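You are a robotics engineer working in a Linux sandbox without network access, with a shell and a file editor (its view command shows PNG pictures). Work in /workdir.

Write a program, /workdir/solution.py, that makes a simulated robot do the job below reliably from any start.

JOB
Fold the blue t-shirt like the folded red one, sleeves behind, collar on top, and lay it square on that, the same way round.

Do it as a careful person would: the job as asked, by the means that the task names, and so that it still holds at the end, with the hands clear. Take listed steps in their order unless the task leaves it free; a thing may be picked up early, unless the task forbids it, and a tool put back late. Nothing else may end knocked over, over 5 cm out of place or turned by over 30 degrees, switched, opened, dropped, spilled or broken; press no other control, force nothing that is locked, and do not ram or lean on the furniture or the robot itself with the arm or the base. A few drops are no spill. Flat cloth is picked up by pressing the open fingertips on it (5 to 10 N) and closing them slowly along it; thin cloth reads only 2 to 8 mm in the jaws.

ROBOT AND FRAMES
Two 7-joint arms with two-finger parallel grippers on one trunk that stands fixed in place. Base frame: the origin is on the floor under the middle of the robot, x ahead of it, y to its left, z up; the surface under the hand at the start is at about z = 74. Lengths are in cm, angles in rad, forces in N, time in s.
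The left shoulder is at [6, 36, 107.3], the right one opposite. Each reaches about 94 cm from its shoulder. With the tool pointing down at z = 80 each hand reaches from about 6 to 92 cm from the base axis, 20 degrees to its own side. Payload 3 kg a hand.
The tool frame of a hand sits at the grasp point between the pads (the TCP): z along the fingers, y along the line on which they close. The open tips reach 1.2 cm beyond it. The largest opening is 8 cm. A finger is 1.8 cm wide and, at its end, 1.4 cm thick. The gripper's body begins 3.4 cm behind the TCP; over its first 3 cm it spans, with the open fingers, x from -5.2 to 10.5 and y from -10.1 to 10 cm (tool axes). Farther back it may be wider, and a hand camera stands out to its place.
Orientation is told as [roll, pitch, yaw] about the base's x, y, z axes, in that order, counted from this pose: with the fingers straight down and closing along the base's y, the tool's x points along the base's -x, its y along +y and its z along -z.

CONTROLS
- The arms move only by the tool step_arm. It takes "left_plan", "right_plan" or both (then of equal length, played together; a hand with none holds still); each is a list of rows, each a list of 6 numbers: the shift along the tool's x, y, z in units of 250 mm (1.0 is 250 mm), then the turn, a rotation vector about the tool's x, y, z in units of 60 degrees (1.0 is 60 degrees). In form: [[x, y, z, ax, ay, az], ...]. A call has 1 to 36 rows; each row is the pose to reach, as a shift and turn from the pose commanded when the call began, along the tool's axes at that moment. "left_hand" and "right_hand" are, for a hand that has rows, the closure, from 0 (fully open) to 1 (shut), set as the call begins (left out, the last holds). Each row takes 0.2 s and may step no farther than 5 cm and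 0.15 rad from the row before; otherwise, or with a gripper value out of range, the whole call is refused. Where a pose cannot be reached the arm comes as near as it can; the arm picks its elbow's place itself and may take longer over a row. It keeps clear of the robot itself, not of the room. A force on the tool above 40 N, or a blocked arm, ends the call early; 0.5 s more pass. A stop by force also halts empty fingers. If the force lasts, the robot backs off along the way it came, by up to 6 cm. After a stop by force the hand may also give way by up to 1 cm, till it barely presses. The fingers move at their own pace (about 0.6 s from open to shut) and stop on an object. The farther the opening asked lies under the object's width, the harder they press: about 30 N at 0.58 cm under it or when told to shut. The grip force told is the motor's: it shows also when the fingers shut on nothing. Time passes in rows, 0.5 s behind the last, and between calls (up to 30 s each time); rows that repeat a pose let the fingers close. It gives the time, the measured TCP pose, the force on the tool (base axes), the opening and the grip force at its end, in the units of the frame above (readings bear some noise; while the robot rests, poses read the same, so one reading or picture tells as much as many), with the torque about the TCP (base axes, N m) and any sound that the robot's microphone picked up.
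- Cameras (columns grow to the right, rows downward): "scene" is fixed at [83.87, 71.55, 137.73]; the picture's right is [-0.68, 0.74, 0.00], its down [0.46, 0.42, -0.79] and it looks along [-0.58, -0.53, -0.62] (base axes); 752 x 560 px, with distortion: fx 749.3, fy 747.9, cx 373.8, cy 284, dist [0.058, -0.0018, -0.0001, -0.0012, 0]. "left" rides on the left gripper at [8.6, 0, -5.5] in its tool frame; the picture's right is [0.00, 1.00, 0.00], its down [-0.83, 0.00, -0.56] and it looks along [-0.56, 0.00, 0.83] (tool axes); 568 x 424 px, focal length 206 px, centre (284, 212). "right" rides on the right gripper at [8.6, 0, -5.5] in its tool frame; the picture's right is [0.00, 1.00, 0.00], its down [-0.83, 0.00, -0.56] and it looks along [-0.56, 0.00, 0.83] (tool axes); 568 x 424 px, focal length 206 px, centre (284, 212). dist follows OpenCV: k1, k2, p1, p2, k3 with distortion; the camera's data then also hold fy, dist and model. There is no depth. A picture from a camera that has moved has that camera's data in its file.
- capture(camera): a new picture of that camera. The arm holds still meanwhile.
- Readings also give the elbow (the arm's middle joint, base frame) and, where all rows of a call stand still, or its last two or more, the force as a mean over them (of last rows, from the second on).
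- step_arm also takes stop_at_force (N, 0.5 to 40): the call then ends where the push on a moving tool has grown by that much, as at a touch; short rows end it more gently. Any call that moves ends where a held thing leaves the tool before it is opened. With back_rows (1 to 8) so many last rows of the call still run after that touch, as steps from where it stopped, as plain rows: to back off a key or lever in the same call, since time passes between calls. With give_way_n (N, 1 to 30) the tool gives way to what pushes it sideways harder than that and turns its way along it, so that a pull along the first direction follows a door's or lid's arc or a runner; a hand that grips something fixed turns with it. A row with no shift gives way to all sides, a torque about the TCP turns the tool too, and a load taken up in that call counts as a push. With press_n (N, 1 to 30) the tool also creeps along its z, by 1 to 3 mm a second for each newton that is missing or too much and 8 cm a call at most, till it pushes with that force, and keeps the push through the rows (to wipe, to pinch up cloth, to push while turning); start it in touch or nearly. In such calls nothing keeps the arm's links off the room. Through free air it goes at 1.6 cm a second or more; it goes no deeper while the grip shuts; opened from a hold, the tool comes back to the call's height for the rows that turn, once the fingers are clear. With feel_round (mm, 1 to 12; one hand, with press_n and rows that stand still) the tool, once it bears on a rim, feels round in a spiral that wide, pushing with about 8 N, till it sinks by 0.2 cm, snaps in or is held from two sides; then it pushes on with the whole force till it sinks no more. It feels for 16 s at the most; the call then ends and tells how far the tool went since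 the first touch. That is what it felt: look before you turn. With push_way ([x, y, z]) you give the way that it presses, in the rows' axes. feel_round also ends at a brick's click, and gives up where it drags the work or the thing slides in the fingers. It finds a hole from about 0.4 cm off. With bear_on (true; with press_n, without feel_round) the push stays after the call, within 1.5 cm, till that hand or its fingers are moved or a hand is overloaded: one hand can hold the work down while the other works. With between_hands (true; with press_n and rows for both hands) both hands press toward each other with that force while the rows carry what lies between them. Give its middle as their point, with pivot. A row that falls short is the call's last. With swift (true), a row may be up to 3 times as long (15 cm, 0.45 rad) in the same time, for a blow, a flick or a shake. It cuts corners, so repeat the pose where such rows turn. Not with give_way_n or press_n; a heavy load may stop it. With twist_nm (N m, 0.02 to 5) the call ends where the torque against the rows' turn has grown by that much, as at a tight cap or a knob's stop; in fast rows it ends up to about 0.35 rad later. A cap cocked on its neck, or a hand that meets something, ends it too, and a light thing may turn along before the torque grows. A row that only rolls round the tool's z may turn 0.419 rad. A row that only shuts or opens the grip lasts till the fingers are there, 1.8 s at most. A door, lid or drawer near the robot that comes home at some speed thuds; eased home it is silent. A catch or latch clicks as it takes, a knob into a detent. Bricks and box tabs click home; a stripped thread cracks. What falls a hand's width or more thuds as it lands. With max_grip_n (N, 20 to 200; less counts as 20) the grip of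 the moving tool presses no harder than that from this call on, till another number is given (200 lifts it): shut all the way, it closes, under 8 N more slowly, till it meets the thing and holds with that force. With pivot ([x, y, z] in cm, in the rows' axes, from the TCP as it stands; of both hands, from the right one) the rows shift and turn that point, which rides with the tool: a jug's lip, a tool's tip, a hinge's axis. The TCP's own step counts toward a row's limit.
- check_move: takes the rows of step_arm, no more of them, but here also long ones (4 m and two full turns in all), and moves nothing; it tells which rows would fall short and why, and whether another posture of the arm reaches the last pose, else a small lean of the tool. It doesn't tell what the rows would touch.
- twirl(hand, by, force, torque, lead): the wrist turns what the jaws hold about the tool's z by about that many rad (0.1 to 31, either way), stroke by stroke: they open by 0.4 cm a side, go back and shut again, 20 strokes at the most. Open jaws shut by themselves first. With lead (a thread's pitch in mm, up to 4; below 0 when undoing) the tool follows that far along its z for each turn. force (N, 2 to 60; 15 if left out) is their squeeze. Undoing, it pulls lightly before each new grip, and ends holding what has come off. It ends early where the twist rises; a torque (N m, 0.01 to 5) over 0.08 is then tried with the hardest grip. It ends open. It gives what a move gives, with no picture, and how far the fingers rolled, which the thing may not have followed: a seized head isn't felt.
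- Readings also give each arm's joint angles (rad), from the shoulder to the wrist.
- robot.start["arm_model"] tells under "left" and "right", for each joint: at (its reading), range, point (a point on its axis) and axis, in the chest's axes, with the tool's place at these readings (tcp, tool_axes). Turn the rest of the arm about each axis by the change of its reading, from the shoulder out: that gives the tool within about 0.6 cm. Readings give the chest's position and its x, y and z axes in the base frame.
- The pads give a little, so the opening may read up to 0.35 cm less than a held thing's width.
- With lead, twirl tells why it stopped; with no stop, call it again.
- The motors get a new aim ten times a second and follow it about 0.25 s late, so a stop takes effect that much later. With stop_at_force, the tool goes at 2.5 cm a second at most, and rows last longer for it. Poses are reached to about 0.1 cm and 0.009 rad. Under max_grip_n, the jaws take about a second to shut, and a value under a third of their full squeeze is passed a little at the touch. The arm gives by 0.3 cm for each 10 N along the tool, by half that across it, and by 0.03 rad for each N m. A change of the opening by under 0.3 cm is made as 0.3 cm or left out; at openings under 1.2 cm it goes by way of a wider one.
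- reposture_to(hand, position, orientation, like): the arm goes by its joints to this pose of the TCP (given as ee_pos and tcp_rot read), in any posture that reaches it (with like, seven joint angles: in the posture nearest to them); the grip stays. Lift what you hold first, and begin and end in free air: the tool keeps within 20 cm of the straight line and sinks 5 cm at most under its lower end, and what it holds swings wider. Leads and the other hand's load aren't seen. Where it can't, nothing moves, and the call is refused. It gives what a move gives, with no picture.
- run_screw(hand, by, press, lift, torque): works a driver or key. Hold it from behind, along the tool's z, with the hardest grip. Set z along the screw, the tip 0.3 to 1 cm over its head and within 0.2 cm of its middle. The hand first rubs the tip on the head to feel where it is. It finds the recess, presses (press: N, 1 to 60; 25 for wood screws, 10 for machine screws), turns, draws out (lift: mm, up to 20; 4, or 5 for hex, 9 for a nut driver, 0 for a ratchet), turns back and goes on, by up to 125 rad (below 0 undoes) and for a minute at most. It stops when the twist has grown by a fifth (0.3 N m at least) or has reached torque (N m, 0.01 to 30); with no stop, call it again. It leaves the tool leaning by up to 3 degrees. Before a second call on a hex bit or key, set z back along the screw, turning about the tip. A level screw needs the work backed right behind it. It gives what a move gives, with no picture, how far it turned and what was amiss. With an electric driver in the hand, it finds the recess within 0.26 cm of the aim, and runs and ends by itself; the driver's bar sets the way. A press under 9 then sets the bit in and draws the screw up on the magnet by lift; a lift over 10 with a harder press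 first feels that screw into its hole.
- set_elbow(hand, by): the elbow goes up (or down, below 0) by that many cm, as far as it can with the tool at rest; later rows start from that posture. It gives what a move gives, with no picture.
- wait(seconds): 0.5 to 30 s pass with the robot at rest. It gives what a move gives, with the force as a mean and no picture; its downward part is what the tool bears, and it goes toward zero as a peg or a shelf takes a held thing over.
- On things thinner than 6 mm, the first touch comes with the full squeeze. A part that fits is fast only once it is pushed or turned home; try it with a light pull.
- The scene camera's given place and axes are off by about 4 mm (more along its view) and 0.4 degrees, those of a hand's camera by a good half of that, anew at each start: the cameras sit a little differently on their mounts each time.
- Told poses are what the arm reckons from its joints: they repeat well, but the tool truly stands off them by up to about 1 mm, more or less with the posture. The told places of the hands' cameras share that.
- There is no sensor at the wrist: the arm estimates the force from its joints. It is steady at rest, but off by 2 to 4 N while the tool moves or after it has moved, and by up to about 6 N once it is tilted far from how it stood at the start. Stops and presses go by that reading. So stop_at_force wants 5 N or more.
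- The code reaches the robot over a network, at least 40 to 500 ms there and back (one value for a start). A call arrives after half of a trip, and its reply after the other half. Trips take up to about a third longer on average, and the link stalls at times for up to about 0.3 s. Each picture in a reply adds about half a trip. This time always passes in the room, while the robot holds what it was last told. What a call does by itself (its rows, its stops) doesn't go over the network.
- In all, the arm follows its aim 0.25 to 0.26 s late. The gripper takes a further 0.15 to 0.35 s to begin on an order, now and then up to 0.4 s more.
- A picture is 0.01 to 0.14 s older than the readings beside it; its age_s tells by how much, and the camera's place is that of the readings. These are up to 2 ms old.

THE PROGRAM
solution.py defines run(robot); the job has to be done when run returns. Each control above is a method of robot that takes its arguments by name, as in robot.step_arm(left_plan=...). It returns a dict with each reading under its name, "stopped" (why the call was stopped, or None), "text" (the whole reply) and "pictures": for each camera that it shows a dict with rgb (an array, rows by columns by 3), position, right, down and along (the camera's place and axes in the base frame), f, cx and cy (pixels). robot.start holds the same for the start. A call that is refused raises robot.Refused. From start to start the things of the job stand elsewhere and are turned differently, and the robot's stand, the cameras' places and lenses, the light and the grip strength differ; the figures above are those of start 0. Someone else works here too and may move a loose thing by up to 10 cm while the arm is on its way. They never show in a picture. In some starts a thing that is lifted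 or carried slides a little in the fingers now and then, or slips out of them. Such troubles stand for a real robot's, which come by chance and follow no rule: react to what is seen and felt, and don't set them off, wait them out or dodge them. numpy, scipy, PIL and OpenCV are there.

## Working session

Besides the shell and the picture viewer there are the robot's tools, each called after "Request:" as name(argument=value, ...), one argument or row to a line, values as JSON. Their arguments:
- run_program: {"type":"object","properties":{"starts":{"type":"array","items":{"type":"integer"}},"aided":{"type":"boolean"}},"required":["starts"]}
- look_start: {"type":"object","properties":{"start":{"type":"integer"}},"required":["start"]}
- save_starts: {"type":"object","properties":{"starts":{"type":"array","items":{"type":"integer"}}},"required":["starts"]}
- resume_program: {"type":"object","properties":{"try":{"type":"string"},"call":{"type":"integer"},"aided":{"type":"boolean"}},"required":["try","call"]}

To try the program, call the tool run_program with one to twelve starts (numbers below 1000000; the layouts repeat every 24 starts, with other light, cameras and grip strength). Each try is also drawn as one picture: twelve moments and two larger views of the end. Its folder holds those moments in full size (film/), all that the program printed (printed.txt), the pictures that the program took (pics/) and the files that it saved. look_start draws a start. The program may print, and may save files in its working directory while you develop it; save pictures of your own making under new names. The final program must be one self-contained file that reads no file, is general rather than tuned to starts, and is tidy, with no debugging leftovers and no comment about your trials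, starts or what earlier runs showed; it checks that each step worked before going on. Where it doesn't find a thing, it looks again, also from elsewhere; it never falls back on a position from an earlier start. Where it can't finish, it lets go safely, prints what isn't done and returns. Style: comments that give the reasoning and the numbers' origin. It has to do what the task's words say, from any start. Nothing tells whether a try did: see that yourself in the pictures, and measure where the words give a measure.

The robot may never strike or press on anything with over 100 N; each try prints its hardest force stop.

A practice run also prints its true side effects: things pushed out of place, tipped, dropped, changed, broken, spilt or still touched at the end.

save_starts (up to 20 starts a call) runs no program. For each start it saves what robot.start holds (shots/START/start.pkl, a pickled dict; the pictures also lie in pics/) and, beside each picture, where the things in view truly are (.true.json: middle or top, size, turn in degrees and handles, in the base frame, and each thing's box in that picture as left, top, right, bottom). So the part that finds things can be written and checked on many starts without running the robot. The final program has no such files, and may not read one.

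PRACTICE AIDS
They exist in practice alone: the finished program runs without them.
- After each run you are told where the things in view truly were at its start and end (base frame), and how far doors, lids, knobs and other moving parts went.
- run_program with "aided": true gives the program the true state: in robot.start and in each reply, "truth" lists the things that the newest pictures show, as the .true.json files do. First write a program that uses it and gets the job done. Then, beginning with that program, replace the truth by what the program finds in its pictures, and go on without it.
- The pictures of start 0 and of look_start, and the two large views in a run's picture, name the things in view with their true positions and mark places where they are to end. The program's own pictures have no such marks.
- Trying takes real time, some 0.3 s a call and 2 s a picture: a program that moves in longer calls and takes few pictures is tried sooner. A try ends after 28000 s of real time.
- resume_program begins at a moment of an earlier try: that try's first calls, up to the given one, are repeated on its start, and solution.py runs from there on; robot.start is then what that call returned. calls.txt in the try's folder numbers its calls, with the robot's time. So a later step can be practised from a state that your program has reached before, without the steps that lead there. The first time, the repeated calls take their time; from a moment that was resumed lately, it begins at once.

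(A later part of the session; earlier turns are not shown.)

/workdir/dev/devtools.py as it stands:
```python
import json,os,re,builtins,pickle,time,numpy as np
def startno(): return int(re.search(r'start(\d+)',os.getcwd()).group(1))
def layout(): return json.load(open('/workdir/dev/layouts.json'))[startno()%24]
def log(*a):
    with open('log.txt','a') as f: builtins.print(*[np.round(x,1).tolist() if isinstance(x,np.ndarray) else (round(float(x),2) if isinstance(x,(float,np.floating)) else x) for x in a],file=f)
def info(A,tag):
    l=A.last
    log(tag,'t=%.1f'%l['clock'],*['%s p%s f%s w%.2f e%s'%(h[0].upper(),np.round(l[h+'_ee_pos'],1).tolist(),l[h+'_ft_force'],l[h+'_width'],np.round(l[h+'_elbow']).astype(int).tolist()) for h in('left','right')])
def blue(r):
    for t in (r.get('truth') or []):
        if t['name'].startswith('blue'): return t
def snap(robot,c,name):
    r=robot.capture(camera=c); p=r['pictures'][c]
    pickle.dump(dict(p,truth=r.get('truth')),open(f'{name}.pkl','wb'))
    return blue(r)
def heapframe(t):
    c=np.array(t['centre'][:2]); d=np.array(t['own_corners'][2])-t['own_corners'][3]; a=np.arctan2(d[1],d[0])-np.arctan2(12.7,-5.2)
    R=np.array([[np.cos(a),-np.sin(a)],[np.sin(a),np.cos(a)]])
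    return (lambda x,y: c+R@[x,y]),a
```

```bash
cd /workdir && cat runs/042_start0/log.txt | cut -c1-200
```

```text
fly [70.6, -4.8, 92.0] yaw 35 elbow [30.9, 20.4, 121.6] q [0.56, 0.86, 0.01, 1.15, -0.01, 1.13, 1.18]
 [65.0, -1.0, 128.0] yaw -2 elbow [24.3, 25.2, 132.1] q [0.49, 0.46, 0.11, 0.94, -0.06, 1.59, 0.55]
 [77.0, -8.0, 120.8] yaw -2 elbow [28.6, 22.8, 126.9] q [0.5, 0.67, 0.1, 0.94, -0.08, 0.95, 0.55]
 [60.0, 2.0, 100.0] yaw -2 elbow [21.9, 27.1, 134.4] q [0.46, 0.34, 0.12, 1.8, -0.04, 1.01, 0.56]
trail end [37.5, 16.5, 89.9] yaw -2 elbow [7.3, 34.3, 139.9] q [0.44, -0.2, 0.12, 2.82, 0.05, 0.52, 0.48]
 [37.5, 16.6, 97.0] yaw -2 elbow [1.6, 37.0, 139.6] q [0.44, -0.39, 0.12, 2.76, 0.06, 0.77, 0.47]
 [41.0, 24.0, 105.0] yaw -26 elbow [-1.7, 40.8, 138.7] q [0.45, -0.53, -0.12, 2.65, -0.06, 1.02, -0.07]
hang [44.5, 31.5, 112.0] yaw -50 elbow [-1.9, 42.6, 138.3] q [0.45, -0.56, -0.3, 2.46, -0.16, 1.22, -0.62]
taut [44.5, 40.0, 112.0] yaw -50 elbow [-3.2, 43.1, 137.8] q [0.37, -0.58, -0.41, 2.46, -0.23, 1.23, -0.78]
 [49.0, 39.0, 102.0] yaw -50 elbow [4.8, 40.7, 139.6] q [0.41, -0.32, -0.48, 2.52, -0.18, 0.92, -0.81]
 [60.0, 39.0, 92.0] yaw -50 elbow [20.4, 33.6, 136.5] q [0.43, 0.22, -0.49, 2.24, 0.16, 0.72, -1.04]
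laid [76.0, 38.9, 88.0] yaw -50 elbow [32.6, 31.6, 125.8] q [0.28, 0.73, -0.4, 1.56, 0.33, 0.93, -1.1]
fly [70.6, -4.7, 92.1] yaw 35 elbow [30.8, 20.3, 121.6] q [0.57, 0.86, -0.01, 1.15, 0.01, 1.13, 1.17]
 [65.0, -1.0, 128.1] yaw -2 elbow [24.5, 24.9, 131.8] q [0.51, 0.47, 0.09, 0.92, -0.04, 1.61, 0.54]
 [77.0, -8.0, 120.9] yaw -2 elbow [28.5, 22.7, 126.9] q [0.51, 0.67, 0.08, 0.94, -0.06, 0.96, 0.54]
 [59.9, 2.0, 100.0] yaw -2 elbow [21.7, 27.0, 134.5] q [0.48, 0.33, 0.09, 1.81, -0.04, 1.0, 0.55]
trail end [37.4, 16.5, 90.0] yaw -2 elbow [7.2, 34.4, 139.9] q [0.46, -0.2, 0.1, 2.82, 0.04, 0.51, 0.5]
  up [37.5, 16.5, 90.0] yaw -2 elbow [7.3, 34.4, 139.9] q [0.46, -0.2, 0.1, 2.82, 0.03, 0.52, 0.5]
    42.8 clock: 42.8 left_ee_pos: [37.48, 16.52, 90.02] left_tcp_rot: [0.002, -0.003, -0.035] left_ft_force: [-0.1, 0.4, 2.3] left_torque: [-0.03, -0.04, 0.12] left_widt
 [37.5, 16.5, 97.0] yaw -2 elbow [1.6, 37.3, 139.6] q [0.46, -0.39, 0.1, 2.77, 0.05, 0.76, 0.48]
 [41.0, 24.1, 105.0] yaw -26 elbow [-1.7, 40.6, 138.7] q [0.44, -0.53, -0.1, 2.65, -0.06, 1.02, -0.08]
  up [41.0, 24.0, 105.0] yaw -26 elbow [-1.7, 40.6, 138.7] q [0.44, -0.53, -0.1, 2.65, -0.06, 1.02, -0.08]
    47.2 clock: 47.2 left_ee_pos: [41.04, 24.04, 105.02] left_tcp_rot: [0.0, 0.0, -0.456] left_ft_force: [0.9, 0.3, -1.2] left_torque: [-0.01, 0.03, -0.1] left_width: 8.
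hang [44.4, 31.6, 112.0] yaw -50 elbow [-2.1, 42.4, 138.3] q [0.44, -0.56, -0.29, 2.47, -0.16, 1.21, -0.62]
  up [44.4, 31.6, 112.0] yaw -50 elbow [-2.0, 42.4, 138.3] q [0.44, -0.56, -0.28, 2.47, -0.16, 1.21, -0.62]
    50.2 clock: 50.2 left_ee_pos: [44.45, 31.55, 111.97] left_tcp_rot: [0.002, -0.003, -0.873] left_ft_force: [0.1, 1.1, 0.8] left_torque: [-0.15, -0.05, -0.07] left_wid
taut [44.4, 40.0, 112.0] yaw -50 elbow [-3.2, 43.3, 137.8] q [0.38, -0.59, -0.42, 2.46, -0.24, 1.23, -0.77]
 [48.9, 39.0, 102.0] yaw -50 elbow [4.8, 40.8, 139.6] q [0.43, -0.32, -0.49, 2.52, -0.19, 0.92, -0.8]
 [60.0, 39.0, 92.0] yaw -50 elbow [20.4, 33.5, 136.5] q [0.45, 0.22, -0.5, 2.24, 0.17, 0.72, -1.05]
laid [76.0, 39.0, 88.0] yaw -50 elbow [32.6, 31.6, 125.8] q [0.28, 0.73, -0.4, 1.56, 0.34, 0.93, -1.1]
fly corners [77.0, 38.0, 90.1] yaw -59 elbow [32.3, 36.9, 126.7] q [-0.04, 0.68, 0.01, 1.52, -0.01, 0.94, -1.07]
 [44.5, 33.0, 112.0] yaw -59 elbow [-3.1, 35.7, 138.7] q [0.01, -0.54, 0.05, 2.47, 0.03, 1.2, -1.0]
 [44.6, 40.0, 112.0] yaw -59 elbow [-2.9, 36.1, 138.7] q [-0.04, -0.53, -0.05, 2.47, -0.03, 1.2, -1.13]
fly hem [50.0, 32.1, 90.0] yaw -45 elbow [14.0, 35.3, 138.9] q [0.01, -0.0, 0.08, 2.59, 0.0, 0.56, -0.7]
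 [50.9, 31.0, 122.0] yaw -45 elbow [3.2, 36.2, 139.8] q [0.09, -0.34, 0.01, 2.05, 0.0, 1.43, -0.68]
 [86.0, 32.0, 119.1] yaw -45 elbow [32.1, 34.6, 126.9] q [0.05, 0.67, -0.01, 0.89, 0.0, 1.21, -0.74]
 [62.0, 32.0, 92.0] yaw -45 elbow [21.6, 34.9, 136.0] q [0.07, 0.24, 0.01, 2.17, -0.0, 0.72, -0.7]
 [46.0, 32.0, 85.1] yaw -45 elbow [16.0, 35.7, 138.4] q [0.2, 0.06, -0.2, 2.84, -0.49, -0.02, -0.3]
```

```bash
cd /workdir; ls; cat mk.sh; wc -l src/*.py dev/hook.py; cat src/1_arms.py
```

```text
dev
mk.sh
pics
runs
shots
solution.py
src
start0
#!/bin/bash
# mk.sh final | mk.sh [extra.py]
cd /workdir
if [ "$1" = final ]; then cat src/1_arms.py src/2_eyes.py src/3_job.py > solution.py
else cat src/1_arms.py src/2_eyes.py src/3_job.py dev/hook.py $1 > solution.py; fi
python3 -c "import ast;ast.parse(open('solution.py').read())"; cat src/1_arms.py src/2_eyes.py src/3_job.py > dev/sol.py
  248 src/1_arms.py
  270 src/2_eyes.py
  425 src/3_job.py
   94 dev/hook.py
 1037 total
"""Fold the blue t-shirt like the red one and lay it square on the pile.

1. Spread: lift the heap by the lobe that sticks out, take the end that hangs lowest with the
   other hand, and lay the shirt out between both hands until it lies flat and face up.
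2. Fold: pinch it along each side, lift till side and sleeve hang, and lay it down on them.
3. Stack: pinch the strip across its middle, so that the lower half hangs behind the upper one,
   and lay both on the pile with the collar on top.

The shirt is looked at after every step, and a step that went wrong is done again.
Lengths are in cm and in the base frame, angles in rad unless they go through rad().
"""
import cv2
import numpy as np
from scipy.spatial.transform import Rotation

rad, norm = np.radians, np.linalg.norm

# ---------------------------------------------------------------------------- plane geometry


def unit(v):
    return np.asarray(v, float) / max(norm(v), 1e-9)


def heading(v):
    return float(np.arctan2(v[1], v[0]))


def way(angle):
    return np.array([np.cos(angle), np.sin(angle)])


def across(v):
    """The direction to the left of v."""
    return np.array([-v[1], v[0]])


def wrap(angle, near=0.0, period=2 * np.pi):
    return (angle - near + period / 2) % period - period / 2 + near


def turned(points, angle):
    c, s = np.cos(angle), np.sin(angle)
    return np.asarray(points) @ np.array([[c, s], [-s, c]])


# -------------------------------------------------------------------------------------- arms

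HANDS = ("left", "right")
SIDE = {"left": 1.0, "right": -1.0}
OTHER = {"left": "right", "right": "left"}
# From the robot's data: shoulders, table height, tool axes at zero angles, the hand camera's
# place, and the corners of the gripper's body (wide along y, the camera's housing along x).
SHOULDER = {"left": np.array([6.0, 36.0, 107.3]), "right": np.array([6.0, -36.0, 107.3])}
TABLE = 74.0
DOWN = np.diag([-1.0, 1.0, -1.0])
CAMERA = np.array([8.6, 0.0, -5.5])
BODY = np.array([[x, side * y, -3.4] for side in (1, -1)
                 for x, y in ((3, 10.1), (-3, 10.1), (3, 6), (-3, 6), (10.5, 2), (-5.2, 3))])


class Setback(Exception):
    """A step did not work; the hands let go and the shirt is looked at anew."""


def pose(xy, z, yaw, lean=(0.0, 0.0)):
    """A hand's pose. lean is the way that the fingertips swing out, as long as their angle."""
    return np.array([xy[0], xy[1], z, yaw, lean[0], lean[1]], float)


def shifted(p, xy=(0.0, 0.0), z=0.0):
    return p + [xy[0], xy[1], z, 0, 0, 0]


def axes(p):
    """The tool's axes as columns."""
    return (Rotation.from_rotvec([p[5], -p[4], 0]) * Rotation.from_rotvec([0, 0, p[3]])).as_matrix() @ DOWN


def outward(hand, xy):
    return unit(np.asarray(xy[:2]) - SHOULDER[hand][:2])


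def wrist(hand, p):
    """The wrist's centre seen from the shoulder: 20.7 behind the TCP and 8.8 aside (arm model)."""
    z = axes(p)[:, 2]
    flange = p[:3] - 20.7 * z - SHOULDER[hand]
    return flange - 8.8 * unit(flange - (flange @ z) * z)


def reaches(hand, p, margin=0.0):
    """The elbow's range lets the wrist come 71 from the shoulder; a little is kept in hand."""
    return norm(wrist(hand, p)) < 70.3 - margin


def within_reach(hand, p):
    """The pose, leaning outward (or, close by, inward) as far as it takes to reach it."""
    q = p.copy()
    while not reaches(hand, q) and norm(q[4:]) < rad(72):
        q[4:] += rad(1) * outward(hand, p)
    while norm(wrist(hand, q)) < 23.5 and norm(q[4:]) < rad(72):
        q[4:] -= rad(1) * outward(hand, p)
    return q


def free_yaw(hand, xy, yaw):
    """The nearest yaw that the last joint allows: 45 - 164 to 45 + 164 degrees right of the arm."""
    middle = heading(outward(hand, xy)) - rad(45)
    return float(np.clip(yaw, middle - rad(155), middle + rad(155)))


def elbow_up(hand, p):
    """Joint angles near the posture with the elbow on top, which stays clear of the table."""
    w = wrist(hand, p)
    upper, fore, span = 32.66, 39.28, np.clip(norm(w), 22.0, 71.0)  # link lengths, arm model
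    # 0.467 and 0.255 are the angles by which the elbow's offsets skew the two links.
    bend = np.pi + 0.467 - np.arccos((upper ** 2 + fore ** 2 - span ** 2) / (2 * upper * fore))
    dip = np.arccos(w[2] / norm(w)) - np.arccos((upper ** 2 + span ** 2 - fore ** 2) / (2 * upper * span)) - 0.255
    swing = heading(w)
    return [float(q) for q in (-SIDE[hand] * swing, dip, 0.0, bend, 0.0,
                               np.pi - dip - bend - p[4:] @ way(swing), SIDE[hand] * (p[3] - swing))]


def camera_pose(hand, centre, distance, yaw):
    """The pose from which the hand's camera sees centre in the part that the fingers leave free.

    That part lies about 18 degrees ahead of the fingers' direction. Leaning back by as much
    looks straight down; the hand leans forward only as far as reach demands.
    """
    for lean in range(-18, 50, 2):
        p, slant = pose(centre, TABLE, yaw, rad(lean) * way(yaw)), rad(lean + 18)
        eye = np.r_[np.asarray(centre) - distance * np.sin(slant) * way(yaw), TABLE + distance * np.cos(slant)]
        p[:3] = eye - axes(p) @ CAMERA
        if reaches(hand, p, 1.3):
            break
    return p


class Arms:
    """Moves the hands by poses in the base frame and keeps their bodies off what lies below."""

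    def __init__(self, robot):
        self.robot, self.last = robot, robot.wait(seconds=0.5)
        self.ground = lambda points: np.full(len(points), TABLE)
        self.at = {hand: pose((0, 0), 0, 0) for hand in HANDS}
        self.read_poses(HANDS)

    def read_poses(self, hands):
        for hand in hands:
            turn = Rotation.from_euler("xyz", self.last[hand + "_tcp_rot"]).as_matrix()
            lean = np.arccos(np.clip(turn[2, 2], -1, 1)) * unit(-turn[:2, 2])
            upright = Rotation.from_rotvec([lean[1], -lean[0], 0]).as_matrix().T @ turn
            yaw = wrap(heading(upright[:, 0]), self.at[hand][3])
            self.at[hand] = np.array([*self.last[hand + "_ee_pos"], yaw, *lean])

    def holds(self, hand):
        """Cloth reads 2 mm or more in the shut jaws, nothing reads 0."""
        return 0.1 < self.last[hand + "_width"] < 2.5

    def headroom(self, p):
        body = p[:3] + BODY @ axes(p).T
        return (body[:, 2] - self.ground(body[:, :2])).min()

    def feasible(self, hand, p):
        p = within_reach(hand, p)
        return shifted(p, z=max(0.0, 0.6 - self.headroom(p)))

    def rows(self, ways, speed):
        """Cuts the hands' ways into equally many rows of 0.2 s, within the limits of a row."""
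        most_turn = 0.43 if speed > 24 else 0.14
        rows = {hand: [self.at[hand]] for hand in ways}
        for goals in zip(*ways.values()):
            legs = {hand: (rows[hand][-1], self.feasible(hand, goal)) for hand, goal in zip(ways, goals)}
            count = max(max(norm(b[:3] - a[:3]) / (0.2 * speed), 1.03 * norm(b[3:] - a[3:]) / most_turn)
                        for a, b in legs.values())
            count = max(1, int(np.ceil(count - 1e-6)))
            for n in range(count, count + 12):
                cut = {hand: [a] + [self.feasible(hand, a + (b - a) * i / n) for i in range(1, n + 1)]
                       for hand, (a, b) in legs.items()}
                if all(Rotation.from_matrix(axes(p).T @ axes(q)).magnitude() < most_turn + 0.005
                       and norm(q[:3] - p[:3]) < (14.9 if speed > 24 else 4.95)
                       for leg in cut.values() for p, q in zip(leg, leg[1:])):
                    break
            for hand in ways:
                rows[hand] += cut[hand][1:]
        return {hand: r[1:] for hand, r in rows.items()}

    def go(self, *stations, speed=22.0, opening=None, rest=0, **options):
        """Goes through the stations, each a dict of poses by hand. True if a touch ended it.

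        speed is in cm/s (above 24 the rows are swift); opening is set as the move begins.
        """
        hands = list(stations[0])
        rows = self.rows({hand: [station[hand] for station in stations] for hand in hands}, speed)
        rows = {hand: r + [r[-1]] * rest for hand, r in rows.items()}
        if speed > 24:
            options["swift"] = True
        if opening is not None:
            options.update({hand + "_hand": 1.0 - opening / 8.0 for hand in hands})
        for first in range(0, len(rows[hands[0]]), 36):
            plans = {}
            for hand in hands:
                back, origin = axes(self.at[hand]).T, self.at[hand][:3]
                plans[hand + "_plan"] = [
                    [*map(float, back @ (p[:3] - origin) / 25.0),
                     *map(float, Rotation.from_matrix(back @ axes(p)).as_rotvec() / rad(60))]
                    for p in rows[hand][first:first + 36]]
            try:
                self.last = self.robot.step_arm(**plans, **options)
            except self.robot.Refused as refusal:
                raise Setback(f"a move was refused: {refusal}")
            for hand in hands:
                self.at[hand] = rows[hand][first:first + 36][-1].copy()
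            miss = max(norm(self.at[hand][:3] - self.last[hand + "_ee_pos"]) for hand in hands)
            why, pressed = self.last["stopped"], "press_n" in options
            if why or pressed or miss > 1.0:
                self.read_poses(hands)
            if why and "as was asked" in why:
                return True
            if why or (miss > 2.0 and not pressed):
                raise Setback(why or "an arm fell short")
        return False

    def fly(self, hand, p):
        """A move of an empty hand through free air that ends with the elbow on top."""
        p = self.feasible(hand, p)
        if norm(p[:3] - self.at[hand][:3]) < 0.5 and norm(p[3:] - self.at[hand][3:]) < 0.02:
            return
        try:
            self.last = self.robot.reposture_to(
                hand=hand, position=p[:3].tolist(), like=elbow_up(hand, p),
                orientation=Rotation.from_matrix(axes(p) @ DOWN).as_euler("xyz").tolist())
        except self.robot.Refused:
            self.go({hand: p})
            return
        self.at[hand] = p
        if self.last["stopped"] or norm(p[:3] - self.last[hand + "_ee_pos"]) > 1.0:
            self.read_poses([hand])
            raise Setback(self.last["stopped"] or "an arm fell short")

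    def now(self, hands, xy=(0.0, 0.0), z=0.0):
        """A station: the hands' present poses, shifted."""
        return {hand: shifted(self.at[hand], xy, z) for hand in hands}

    def park(self, hand):
        """In front of its own shoulder, as at the start: out of the other hand's way and view."""
        self.fly(hand, pose((42, SIDE[hand] * 36), 106, 0))
```

```bash
cd /workdir; cat src/2_eyes.py
```

```text
# ------------------------------------------------------------------------------------ seeing

# Pictures are redrawn as a map of the table: 4 cells per cm, far side up, left side left.
CELLS = 4.0
MAP, X_FAR, Y_LEFT = (440, 720), 120.0, 100.0
FREE_ROWS = 0.62  # the fingers show in the rest of a hand's picture


def to_xy(cells):
    cells = np.asarray(cells, float)
    return np.stack([X_FAR - cells[..., 1] / CELLS, Y_LEFT - cells[..., 0] / CELLS], -1)


def to_cell(xy):
    xy = np.asarray(xy, float)
    return np.stack([Y_LEFT - xy[..., 1], X_FAR - xy[..., 0]], -1) * CELLS


GRID = to_xy(np.stack(np.meshgrid(np.arange(MAP[1]), np.arange(MAP[0])), -1))


def project(picture, points):
    d = points - picture["position"]
    depth = np.maximum(d @ picture["along"], 1e-3)
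    x, y = d @ picture["right"] / depth, d @ picture["down"] / depth
    if "dist" in picture:
        k1, k2, p1, p2, k3 = picture["dist"]
        r2 = np.minimum(x * x + y * y, 4.0)
        g = 1 + k1 * r2 + k2 * r2 ** 2 + k3 * r2 ** 3
        x, y = x * g + 2 * p1 * x * y + p2 * (r2 + 2 * x * x), y * g + p1 * (r2 + 2 * y * y) + 2 * p2 * x * y
    return np.stack([picture["f"] * x + picture["cx"], picture.get("fy", picture["f"]) * y + picture["cy"]], -1)


def plan_view(picture, z, grid=GRID):
    """The colours at the grid's points at height z, and which of them the picture shows."""
    pixels = np.clip(project(picture, np.dstack([grid, np.full(grid.shape[:2], z)])), -9, 9999).astype(np.float32)
    rows, columns = picture["rgb"].shape[:2]
    seen = (pixels >= 1).all(-1) & (pixels[..., 0] < columns - 2) & (pixels[..., 1] < FREE_ROWS * rows)
    return cv2.remap(np.asarray(picture["rgb"], np.float32), pixels, None, cv2.INTER_LINEAR), seen


def disc(radius):
    n = 2 * int(round(radius * CELLS)) + 1
    return cv2.getStructuringElement(cv2.MORPH_ELLIPSE, (n, n))


def opened(mask, radius):
    return cv2.morphologyEx(mask.astype(np.uint8), cv2.MORPH_OPEN, disc(radius)) > 0


def grown(mask, radius):
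    return cv2.dilate(mask.astype(np.uint8), disc(radius)) > 0


def area(mask):
    return mask.sum() / CELLS ** 2


def largest(mask):
    n, labels, stats, _ = cv2.connectedComponentsWithStats(mask.astype(np.uint8))
    return labels == 1 + np.argmax(stats[1:, 4]) if n > 1 else np.zeros(mask.shape, bool)


def blue_mask(picture, z):
    """Colours are told by ratios, which hold in shadow and under the cameras' colour casts."""
    rgb, seen = plan_view(picture, z)
    r, g, b = cv2.GaussianBlur(rgb, (0, 0), 0.8).transpose(2, 0, 1)
    return largest(opened(((b - r) / (b + r + 10) > 0.13) & (b > g) & seen, 0.3))


def red_mask(picture, z):
    rgb, seen = plan_view(picture, z)
    r, g, b = cv2.GaussianBlur(rgb, (0, 0), 0.8).transpose(2, 0, 1)
    return largest(opened((r > 1.75 * g + 5) & (r > 1.75 * b + 5) & seen, 0.5))


def wholly_seen(mask, picture, z):
    return mask.any() and plan_view(picture, z)[1][grown(mask, 0.5)].all()


def table_bounds(picture):
    """x of the near edge and y of the wall on the left: the longest steps in the plan view."""
    rgb, seen = plan_view(picture, TABLE)
    xs, ys = GRID[:, 0, 0], GRID[0, :, 1]
    rgb = cv2.GaussianBlur(rgb, (0, 0), 1.0)
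    light = np.where(seen, np.log(rgb.sum(2) + 10), np.nan)
    step = (light[:-4] - light[4:])[:, abs(ys - 15) < 20]  # the top is lighter than the floor
    edge = xs[2:-2][np.argmax(np.median(np.nan_to_num(step), 1) * (np.isfinite(step).mean(1) > 0.9))]
    band = (xs > edge + 8) & (xs < edge + 35)
    colour, seen = np.log(rgb[band] + 5), seen[band]
    step = norm(colour[:, :-6] - colour[:, 6:], axis=2) * (seen[:, :-6] & seen[:, 6:])
    return edge, ys[3:-3][np.argmax(np.percentile(step, 35, axis=0) * (ys[3:-3] > 45))]


def lobes(mask):
    """Where parts stick out of a heap, the boldest first: (root, direction outward) for each.

    A disc of 3.5 cm radius fits into the heap's bulk but not into a sleeve or a corner.
    """
    bulk, middle = opened(mask, 3.5), GRID[mask].mean(0)
    off = cv2.distanceTransform((~bulk).astype(np.uint8), cv2.DIST_L2, 5) / CELLS
    count, labels = cv2.connectedComponents((mask & (off > 0.3)).astype(np.uint8))
    found = []
    for label in range(1, count):
        part, root = GRID[labels == label], GRID[(labels == label) & (off < 0.75)]
        if len(root):
            found.append((len(part) * norm(part.mean(0) - middle) ** 2, root.mean(0)))
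    return [(root, unit(root - middle)) for _, root in sorted(found, key=lambda lobe: -lobe[0])]


def resample(corners, step):
    """Points at even steps round a polygon, and the edge that each lies on."""
    ring = np.vstack([corners, corners[:1]])
    run = np.r_[0, np.cumsum(norm(np.diff(ring, axis=0), axis=1))]
    at = np.arange(step / 2, run[-1], step)
    return np.stack([np.interp(at, run, ring[:, k]) for k in (0, 1)], -1), np.searchsorted(run, at) - 1


def normals(ring, span):
    t = np.roll(ring, -span, 0) - np.roll(ring, span, 0)
    turning = np.sign(cv2.contourArea(ring.astype(np.float32), True))
    return turning * np.stack([t[:, 1], -t[:, 0]], -1) / np.maximum(norm(t, axis=1), 1e-9)[:, None]


def outline(mask):
    rings, _ = cv2.findContours(mask.astype(np.uint8), cv2.RETR_EXTERNAL, cv2.CHAIN_APPROX_NONE)
    return resample(to_xy(max(rings, key=len)[:, 0]), 0.5)[0]


# The flat shirt's left half, as measured in a plan view: the edge that begins at each corner,
# the corner's distance s down from the collar's tips and v from the middle line.
HALF = [("collar", 1.4, 0.0), ("collar", 0.0, 4.8), ("shoulder", 1.0, 6.0), ("shoulder", 4.3, 13.0),
        ("sleeve", 10.7, 23.8), ("sleeve", 18.4, 19.2), ("side", 17.5, 15.6), ("hem", 42.5, 15.5), ("hem", 42.5, 0.0)]
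LENGTH, HALF_WIDTH = HALF[-2][1:]
CORNERS = np.array([(-s, v) for _, s, v in HALF] + [(-s, -v) for _, s, v in HALF[-2:0:-1]])
PATTERN, _edge = resample(CORNERS, 1.0)
PATTERN_PART = np.array([name for name, _, _ in HALF[:-1] + HALF[-2::-1]])[_edge]
PATTERN_NORMALS = normals(PATTERN, 1)


class Shirt:
    """The flat shirt's pattern, fitted to those stretches of the mask's outline that match it."""

    def __init__(self, mask, origin, angle):
        self.mask, self.ring = mask, outline(mask)
        facing = normals(self.ring, 3)
        for gate in (3.0, 2.0, 1.5, 1.0, 1.0, 0.8, 0.8):
            p, n = origin + turned(PATTERN, angle), turned(PATTERN_NORMALS, angle)
            gap = norm(p[:, None] - self.ring, axis=2) + 9 * (n @ facing.T < 0.87)  # within 30 degrees
            self.hit = gap.min(1) < gate
            q, p, n = self.ring[gap.argmin(1)][self.hit], p[self.hit], n[self.hit]
            if len(p) < 8:
                break
            lever = p - p.mean(0)
            slopes = np.c_[n, (lever[:, 0] * n[:, 1] - lever[:, 1] * n[:, 0]) / 15]
            step = np.linalg.solve(slopes.T @ slopes + 0.3 * np.eye(3), slopes.T @ ((q - p) * n).sum(1))
            origin, angle = p.mean(0) + step[:2] + turned(origin - p.mean(0), step[2] / 15), angle + step[2] / 15
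        self.place(origin, angle)
        body = np.zeros(MAP, np.uint8)
        cv2.fillPoly(body, [np.round(to_cell(origin + turned(CORNERS, angle))).astype(np.int32)], 1)
        self.stray = area(mask & ~grown(body, 1.0))

    @classmethod
    def find(cls, mask):
        """Pairs of like-facing outline and pattern points vote for a place at every turn."""
        ring, guesses = outline(mask), []
        facing, middle = normals(ring, 3), PATTERN.mean(0)
        for angle in rad(np.arange(0, 360, 6)):
            i, j = np.nonzero(turned(PATTERN_NORMALS, angle) @ facing.T > 0.97)
            votes, xs, ys = np.histogram2d(*(ring[j] - turned(PATTERN[i] - middle, angle)).T,
                                           bins=[c + np.arange(-40, 41) for c in ring.mean(0)])
            votes = cv2.GaussianBlur(votes, (0, 0), 1.0)
            a, b = np.unravel_index(votes.argmax(), votes.shape)
            guesses.append((votes.max(), np.array([xs[a], ys[b]]) + 0.5 - turned(middle, angle), angle))
        fits = [cls(mask, origin, angle) for _, origin, angle in sorted(guesses, key=lambda g: -g[0])[:16]]
        return max(fits, key=lambda fit: fit.hit.sum() - 0.1 * fit.stray)

    def place(self, origin, angle):
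        self.origin, self.angle, self.up, self.left = origin, wrap(angle), way(angle), across(way(angle))

    def centre_strip(self):
        """Once both sides are folded under, the middle line is taken from the two long edges."""
        for _ in range(2):
            slope, offset = np.polyfit(np.arange(8, 37), (self.edge(1, 8, 36) - self.edge(-1, 8, 36)) / 2, 1)
            self.place(self.at(self.tips()[:, 0].mean(), offset), self.angle - np.arctan(slope))

    def at(self, s, v):
        return self.origin - s * self.up + v * self.left

    def own(self, xy):
        d = np.asarray(xy) - self.origin
        return np.stack([-d @ self.up, d @ self.left], -1)

    def shows(self, part, side=0, below=0.0):
        """The share of that part's edge which the outline follows."""
        return self.hit[(PATTERN_PART == part) & (PATTERN[:, 1] * side >= 0) & (-PATTERN[:, 0] >= below)].mean()

    def hem_shows(self):
        return self.shows("hem") > 0.55 and min(self.shows("side", side, 30) for side in (1, -1)) > 0.4

    def tips(self):
        """(s, v) of the collar's two tips: the outline's highest points either side of the neck."""
        s, v = self.own(self.ring).T
        return np.array([[s[i], v[i]] for i in (np.argmin(s + 99 * (abs(side * v - 5) > 2.5)) for side in (1, -1))])

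    def is_flat(self):
        """Body, shoulders and collar lie open; the sleeves may be tucked under, where they go anyway."""
        return (self.shows("hem") > 0.7 and self.stray < 15 and abs(self.tips()[:, 0]).max() < 1.8
                and all(self.shows("side", side) > 0.6 and self.edge(side, 6, 16).min() > 11.5 for side in (1, -1)))

    def extreme(self, near, direction, within=4.0):
        """The outline's point that lies farthest that way, of those around near."""
        distance = norm(self.ring - near, axis=1)
        points = self.ring[distance < max(within, distance.min() + 1)]
        return points[np.argmax(points @ direction)]

    def edge(self, side, first, last):
        """How far the outline lies from the middle line, at each cm of s from first to last."""
        s, v = self.own(self.ring).T
        return np.array([np.max(side * v[abs(s - at) < 0.6], initial=0.0) for at in np.arange(first, last + 0.1)])


FRONT = 0.055  # neckline() gives about 0.10 on the shirt's front and 0.035 at most on its back


def neckline(picture, top, up, z):
    """How clearly the front's deep neckline shows below top, the point between the collar's tips.

    Its seam is a dark arc of 5.9 radius that dips about 7 below the tips. The measure is the share
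    by which the best such arc is darker than the cloth 0.6 to either side of it.
    """
    t, r = rad(np.arange(-70, 71, 5)), 5.9 + np.array([[-0.6], [0.0], [0.6]])
    arc = -(r * np.cos(t) - 5.9)[..., None] * up + ((r - 0.15) * np.sin(t))[..., None] * across(up)
    best = 0.0
    for depth in np.arange(5.2, 8.5, 0.2):
        for aside in np.arange(-1.8, 1.9, 0.3):
            light = np.log(plan_view(picture, z, top - depth * up + aside * across(up) + arc)[0].sum(2) + 10)
            best = max(best, np.clip((light[0] + light[2]) / 2 - light[1], -0.15, 0.15).mean())
    return best


class Pile:
    """The red shirt: middle, direction of its collar, size, and the height of its top."""

    top = TABLE + 4.2  # two folded shirts

    def __init__(self, mask):
        points = GRID[mask]
        middle, (a, b), angle = cv2.minAreaRect(points.astype(np.float32))
        angle = rad(angle) + (np.pi / 2 if b > a else 0)
        along = (points - middle) @ way(angle)
        # The fold fills its end of the rectangle; collar and sloping shoulders leave gaps.
        if (along > along.max() - 1.3).sum() > (along < along.min() + 1.3).sum():
            angle += np.pi
        self.angle = wrap(angle)
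        self.up, self.left = way(angle), across(way(angle))
        # The mask misses the shaded, rounded rim and the collar's thin tips.
        self.middle = np.array(middle) + 0.4 * self.up
        self.length, self.width = max(a, b) + 1.7, min(a, b) + 1.4

    def distance(self, xy):
        """From the pile's rim, with 0.7 allowed for the shirt beneath, which lies a little askew."""
        d = abs(turned(np.asarray(xy) - self.middle, -self.angle)) - [self.length / 2 + 0.7, self.width / 2 + 0.7]
        return norm(np.maximum(d, 0), axis=-1)

    def corners(self):
        return self.middle + turned([(a * self.length / 2, b * self.width / 2) for a in (1, -1) for b in (1, -1)],
                                    self.angle)
```

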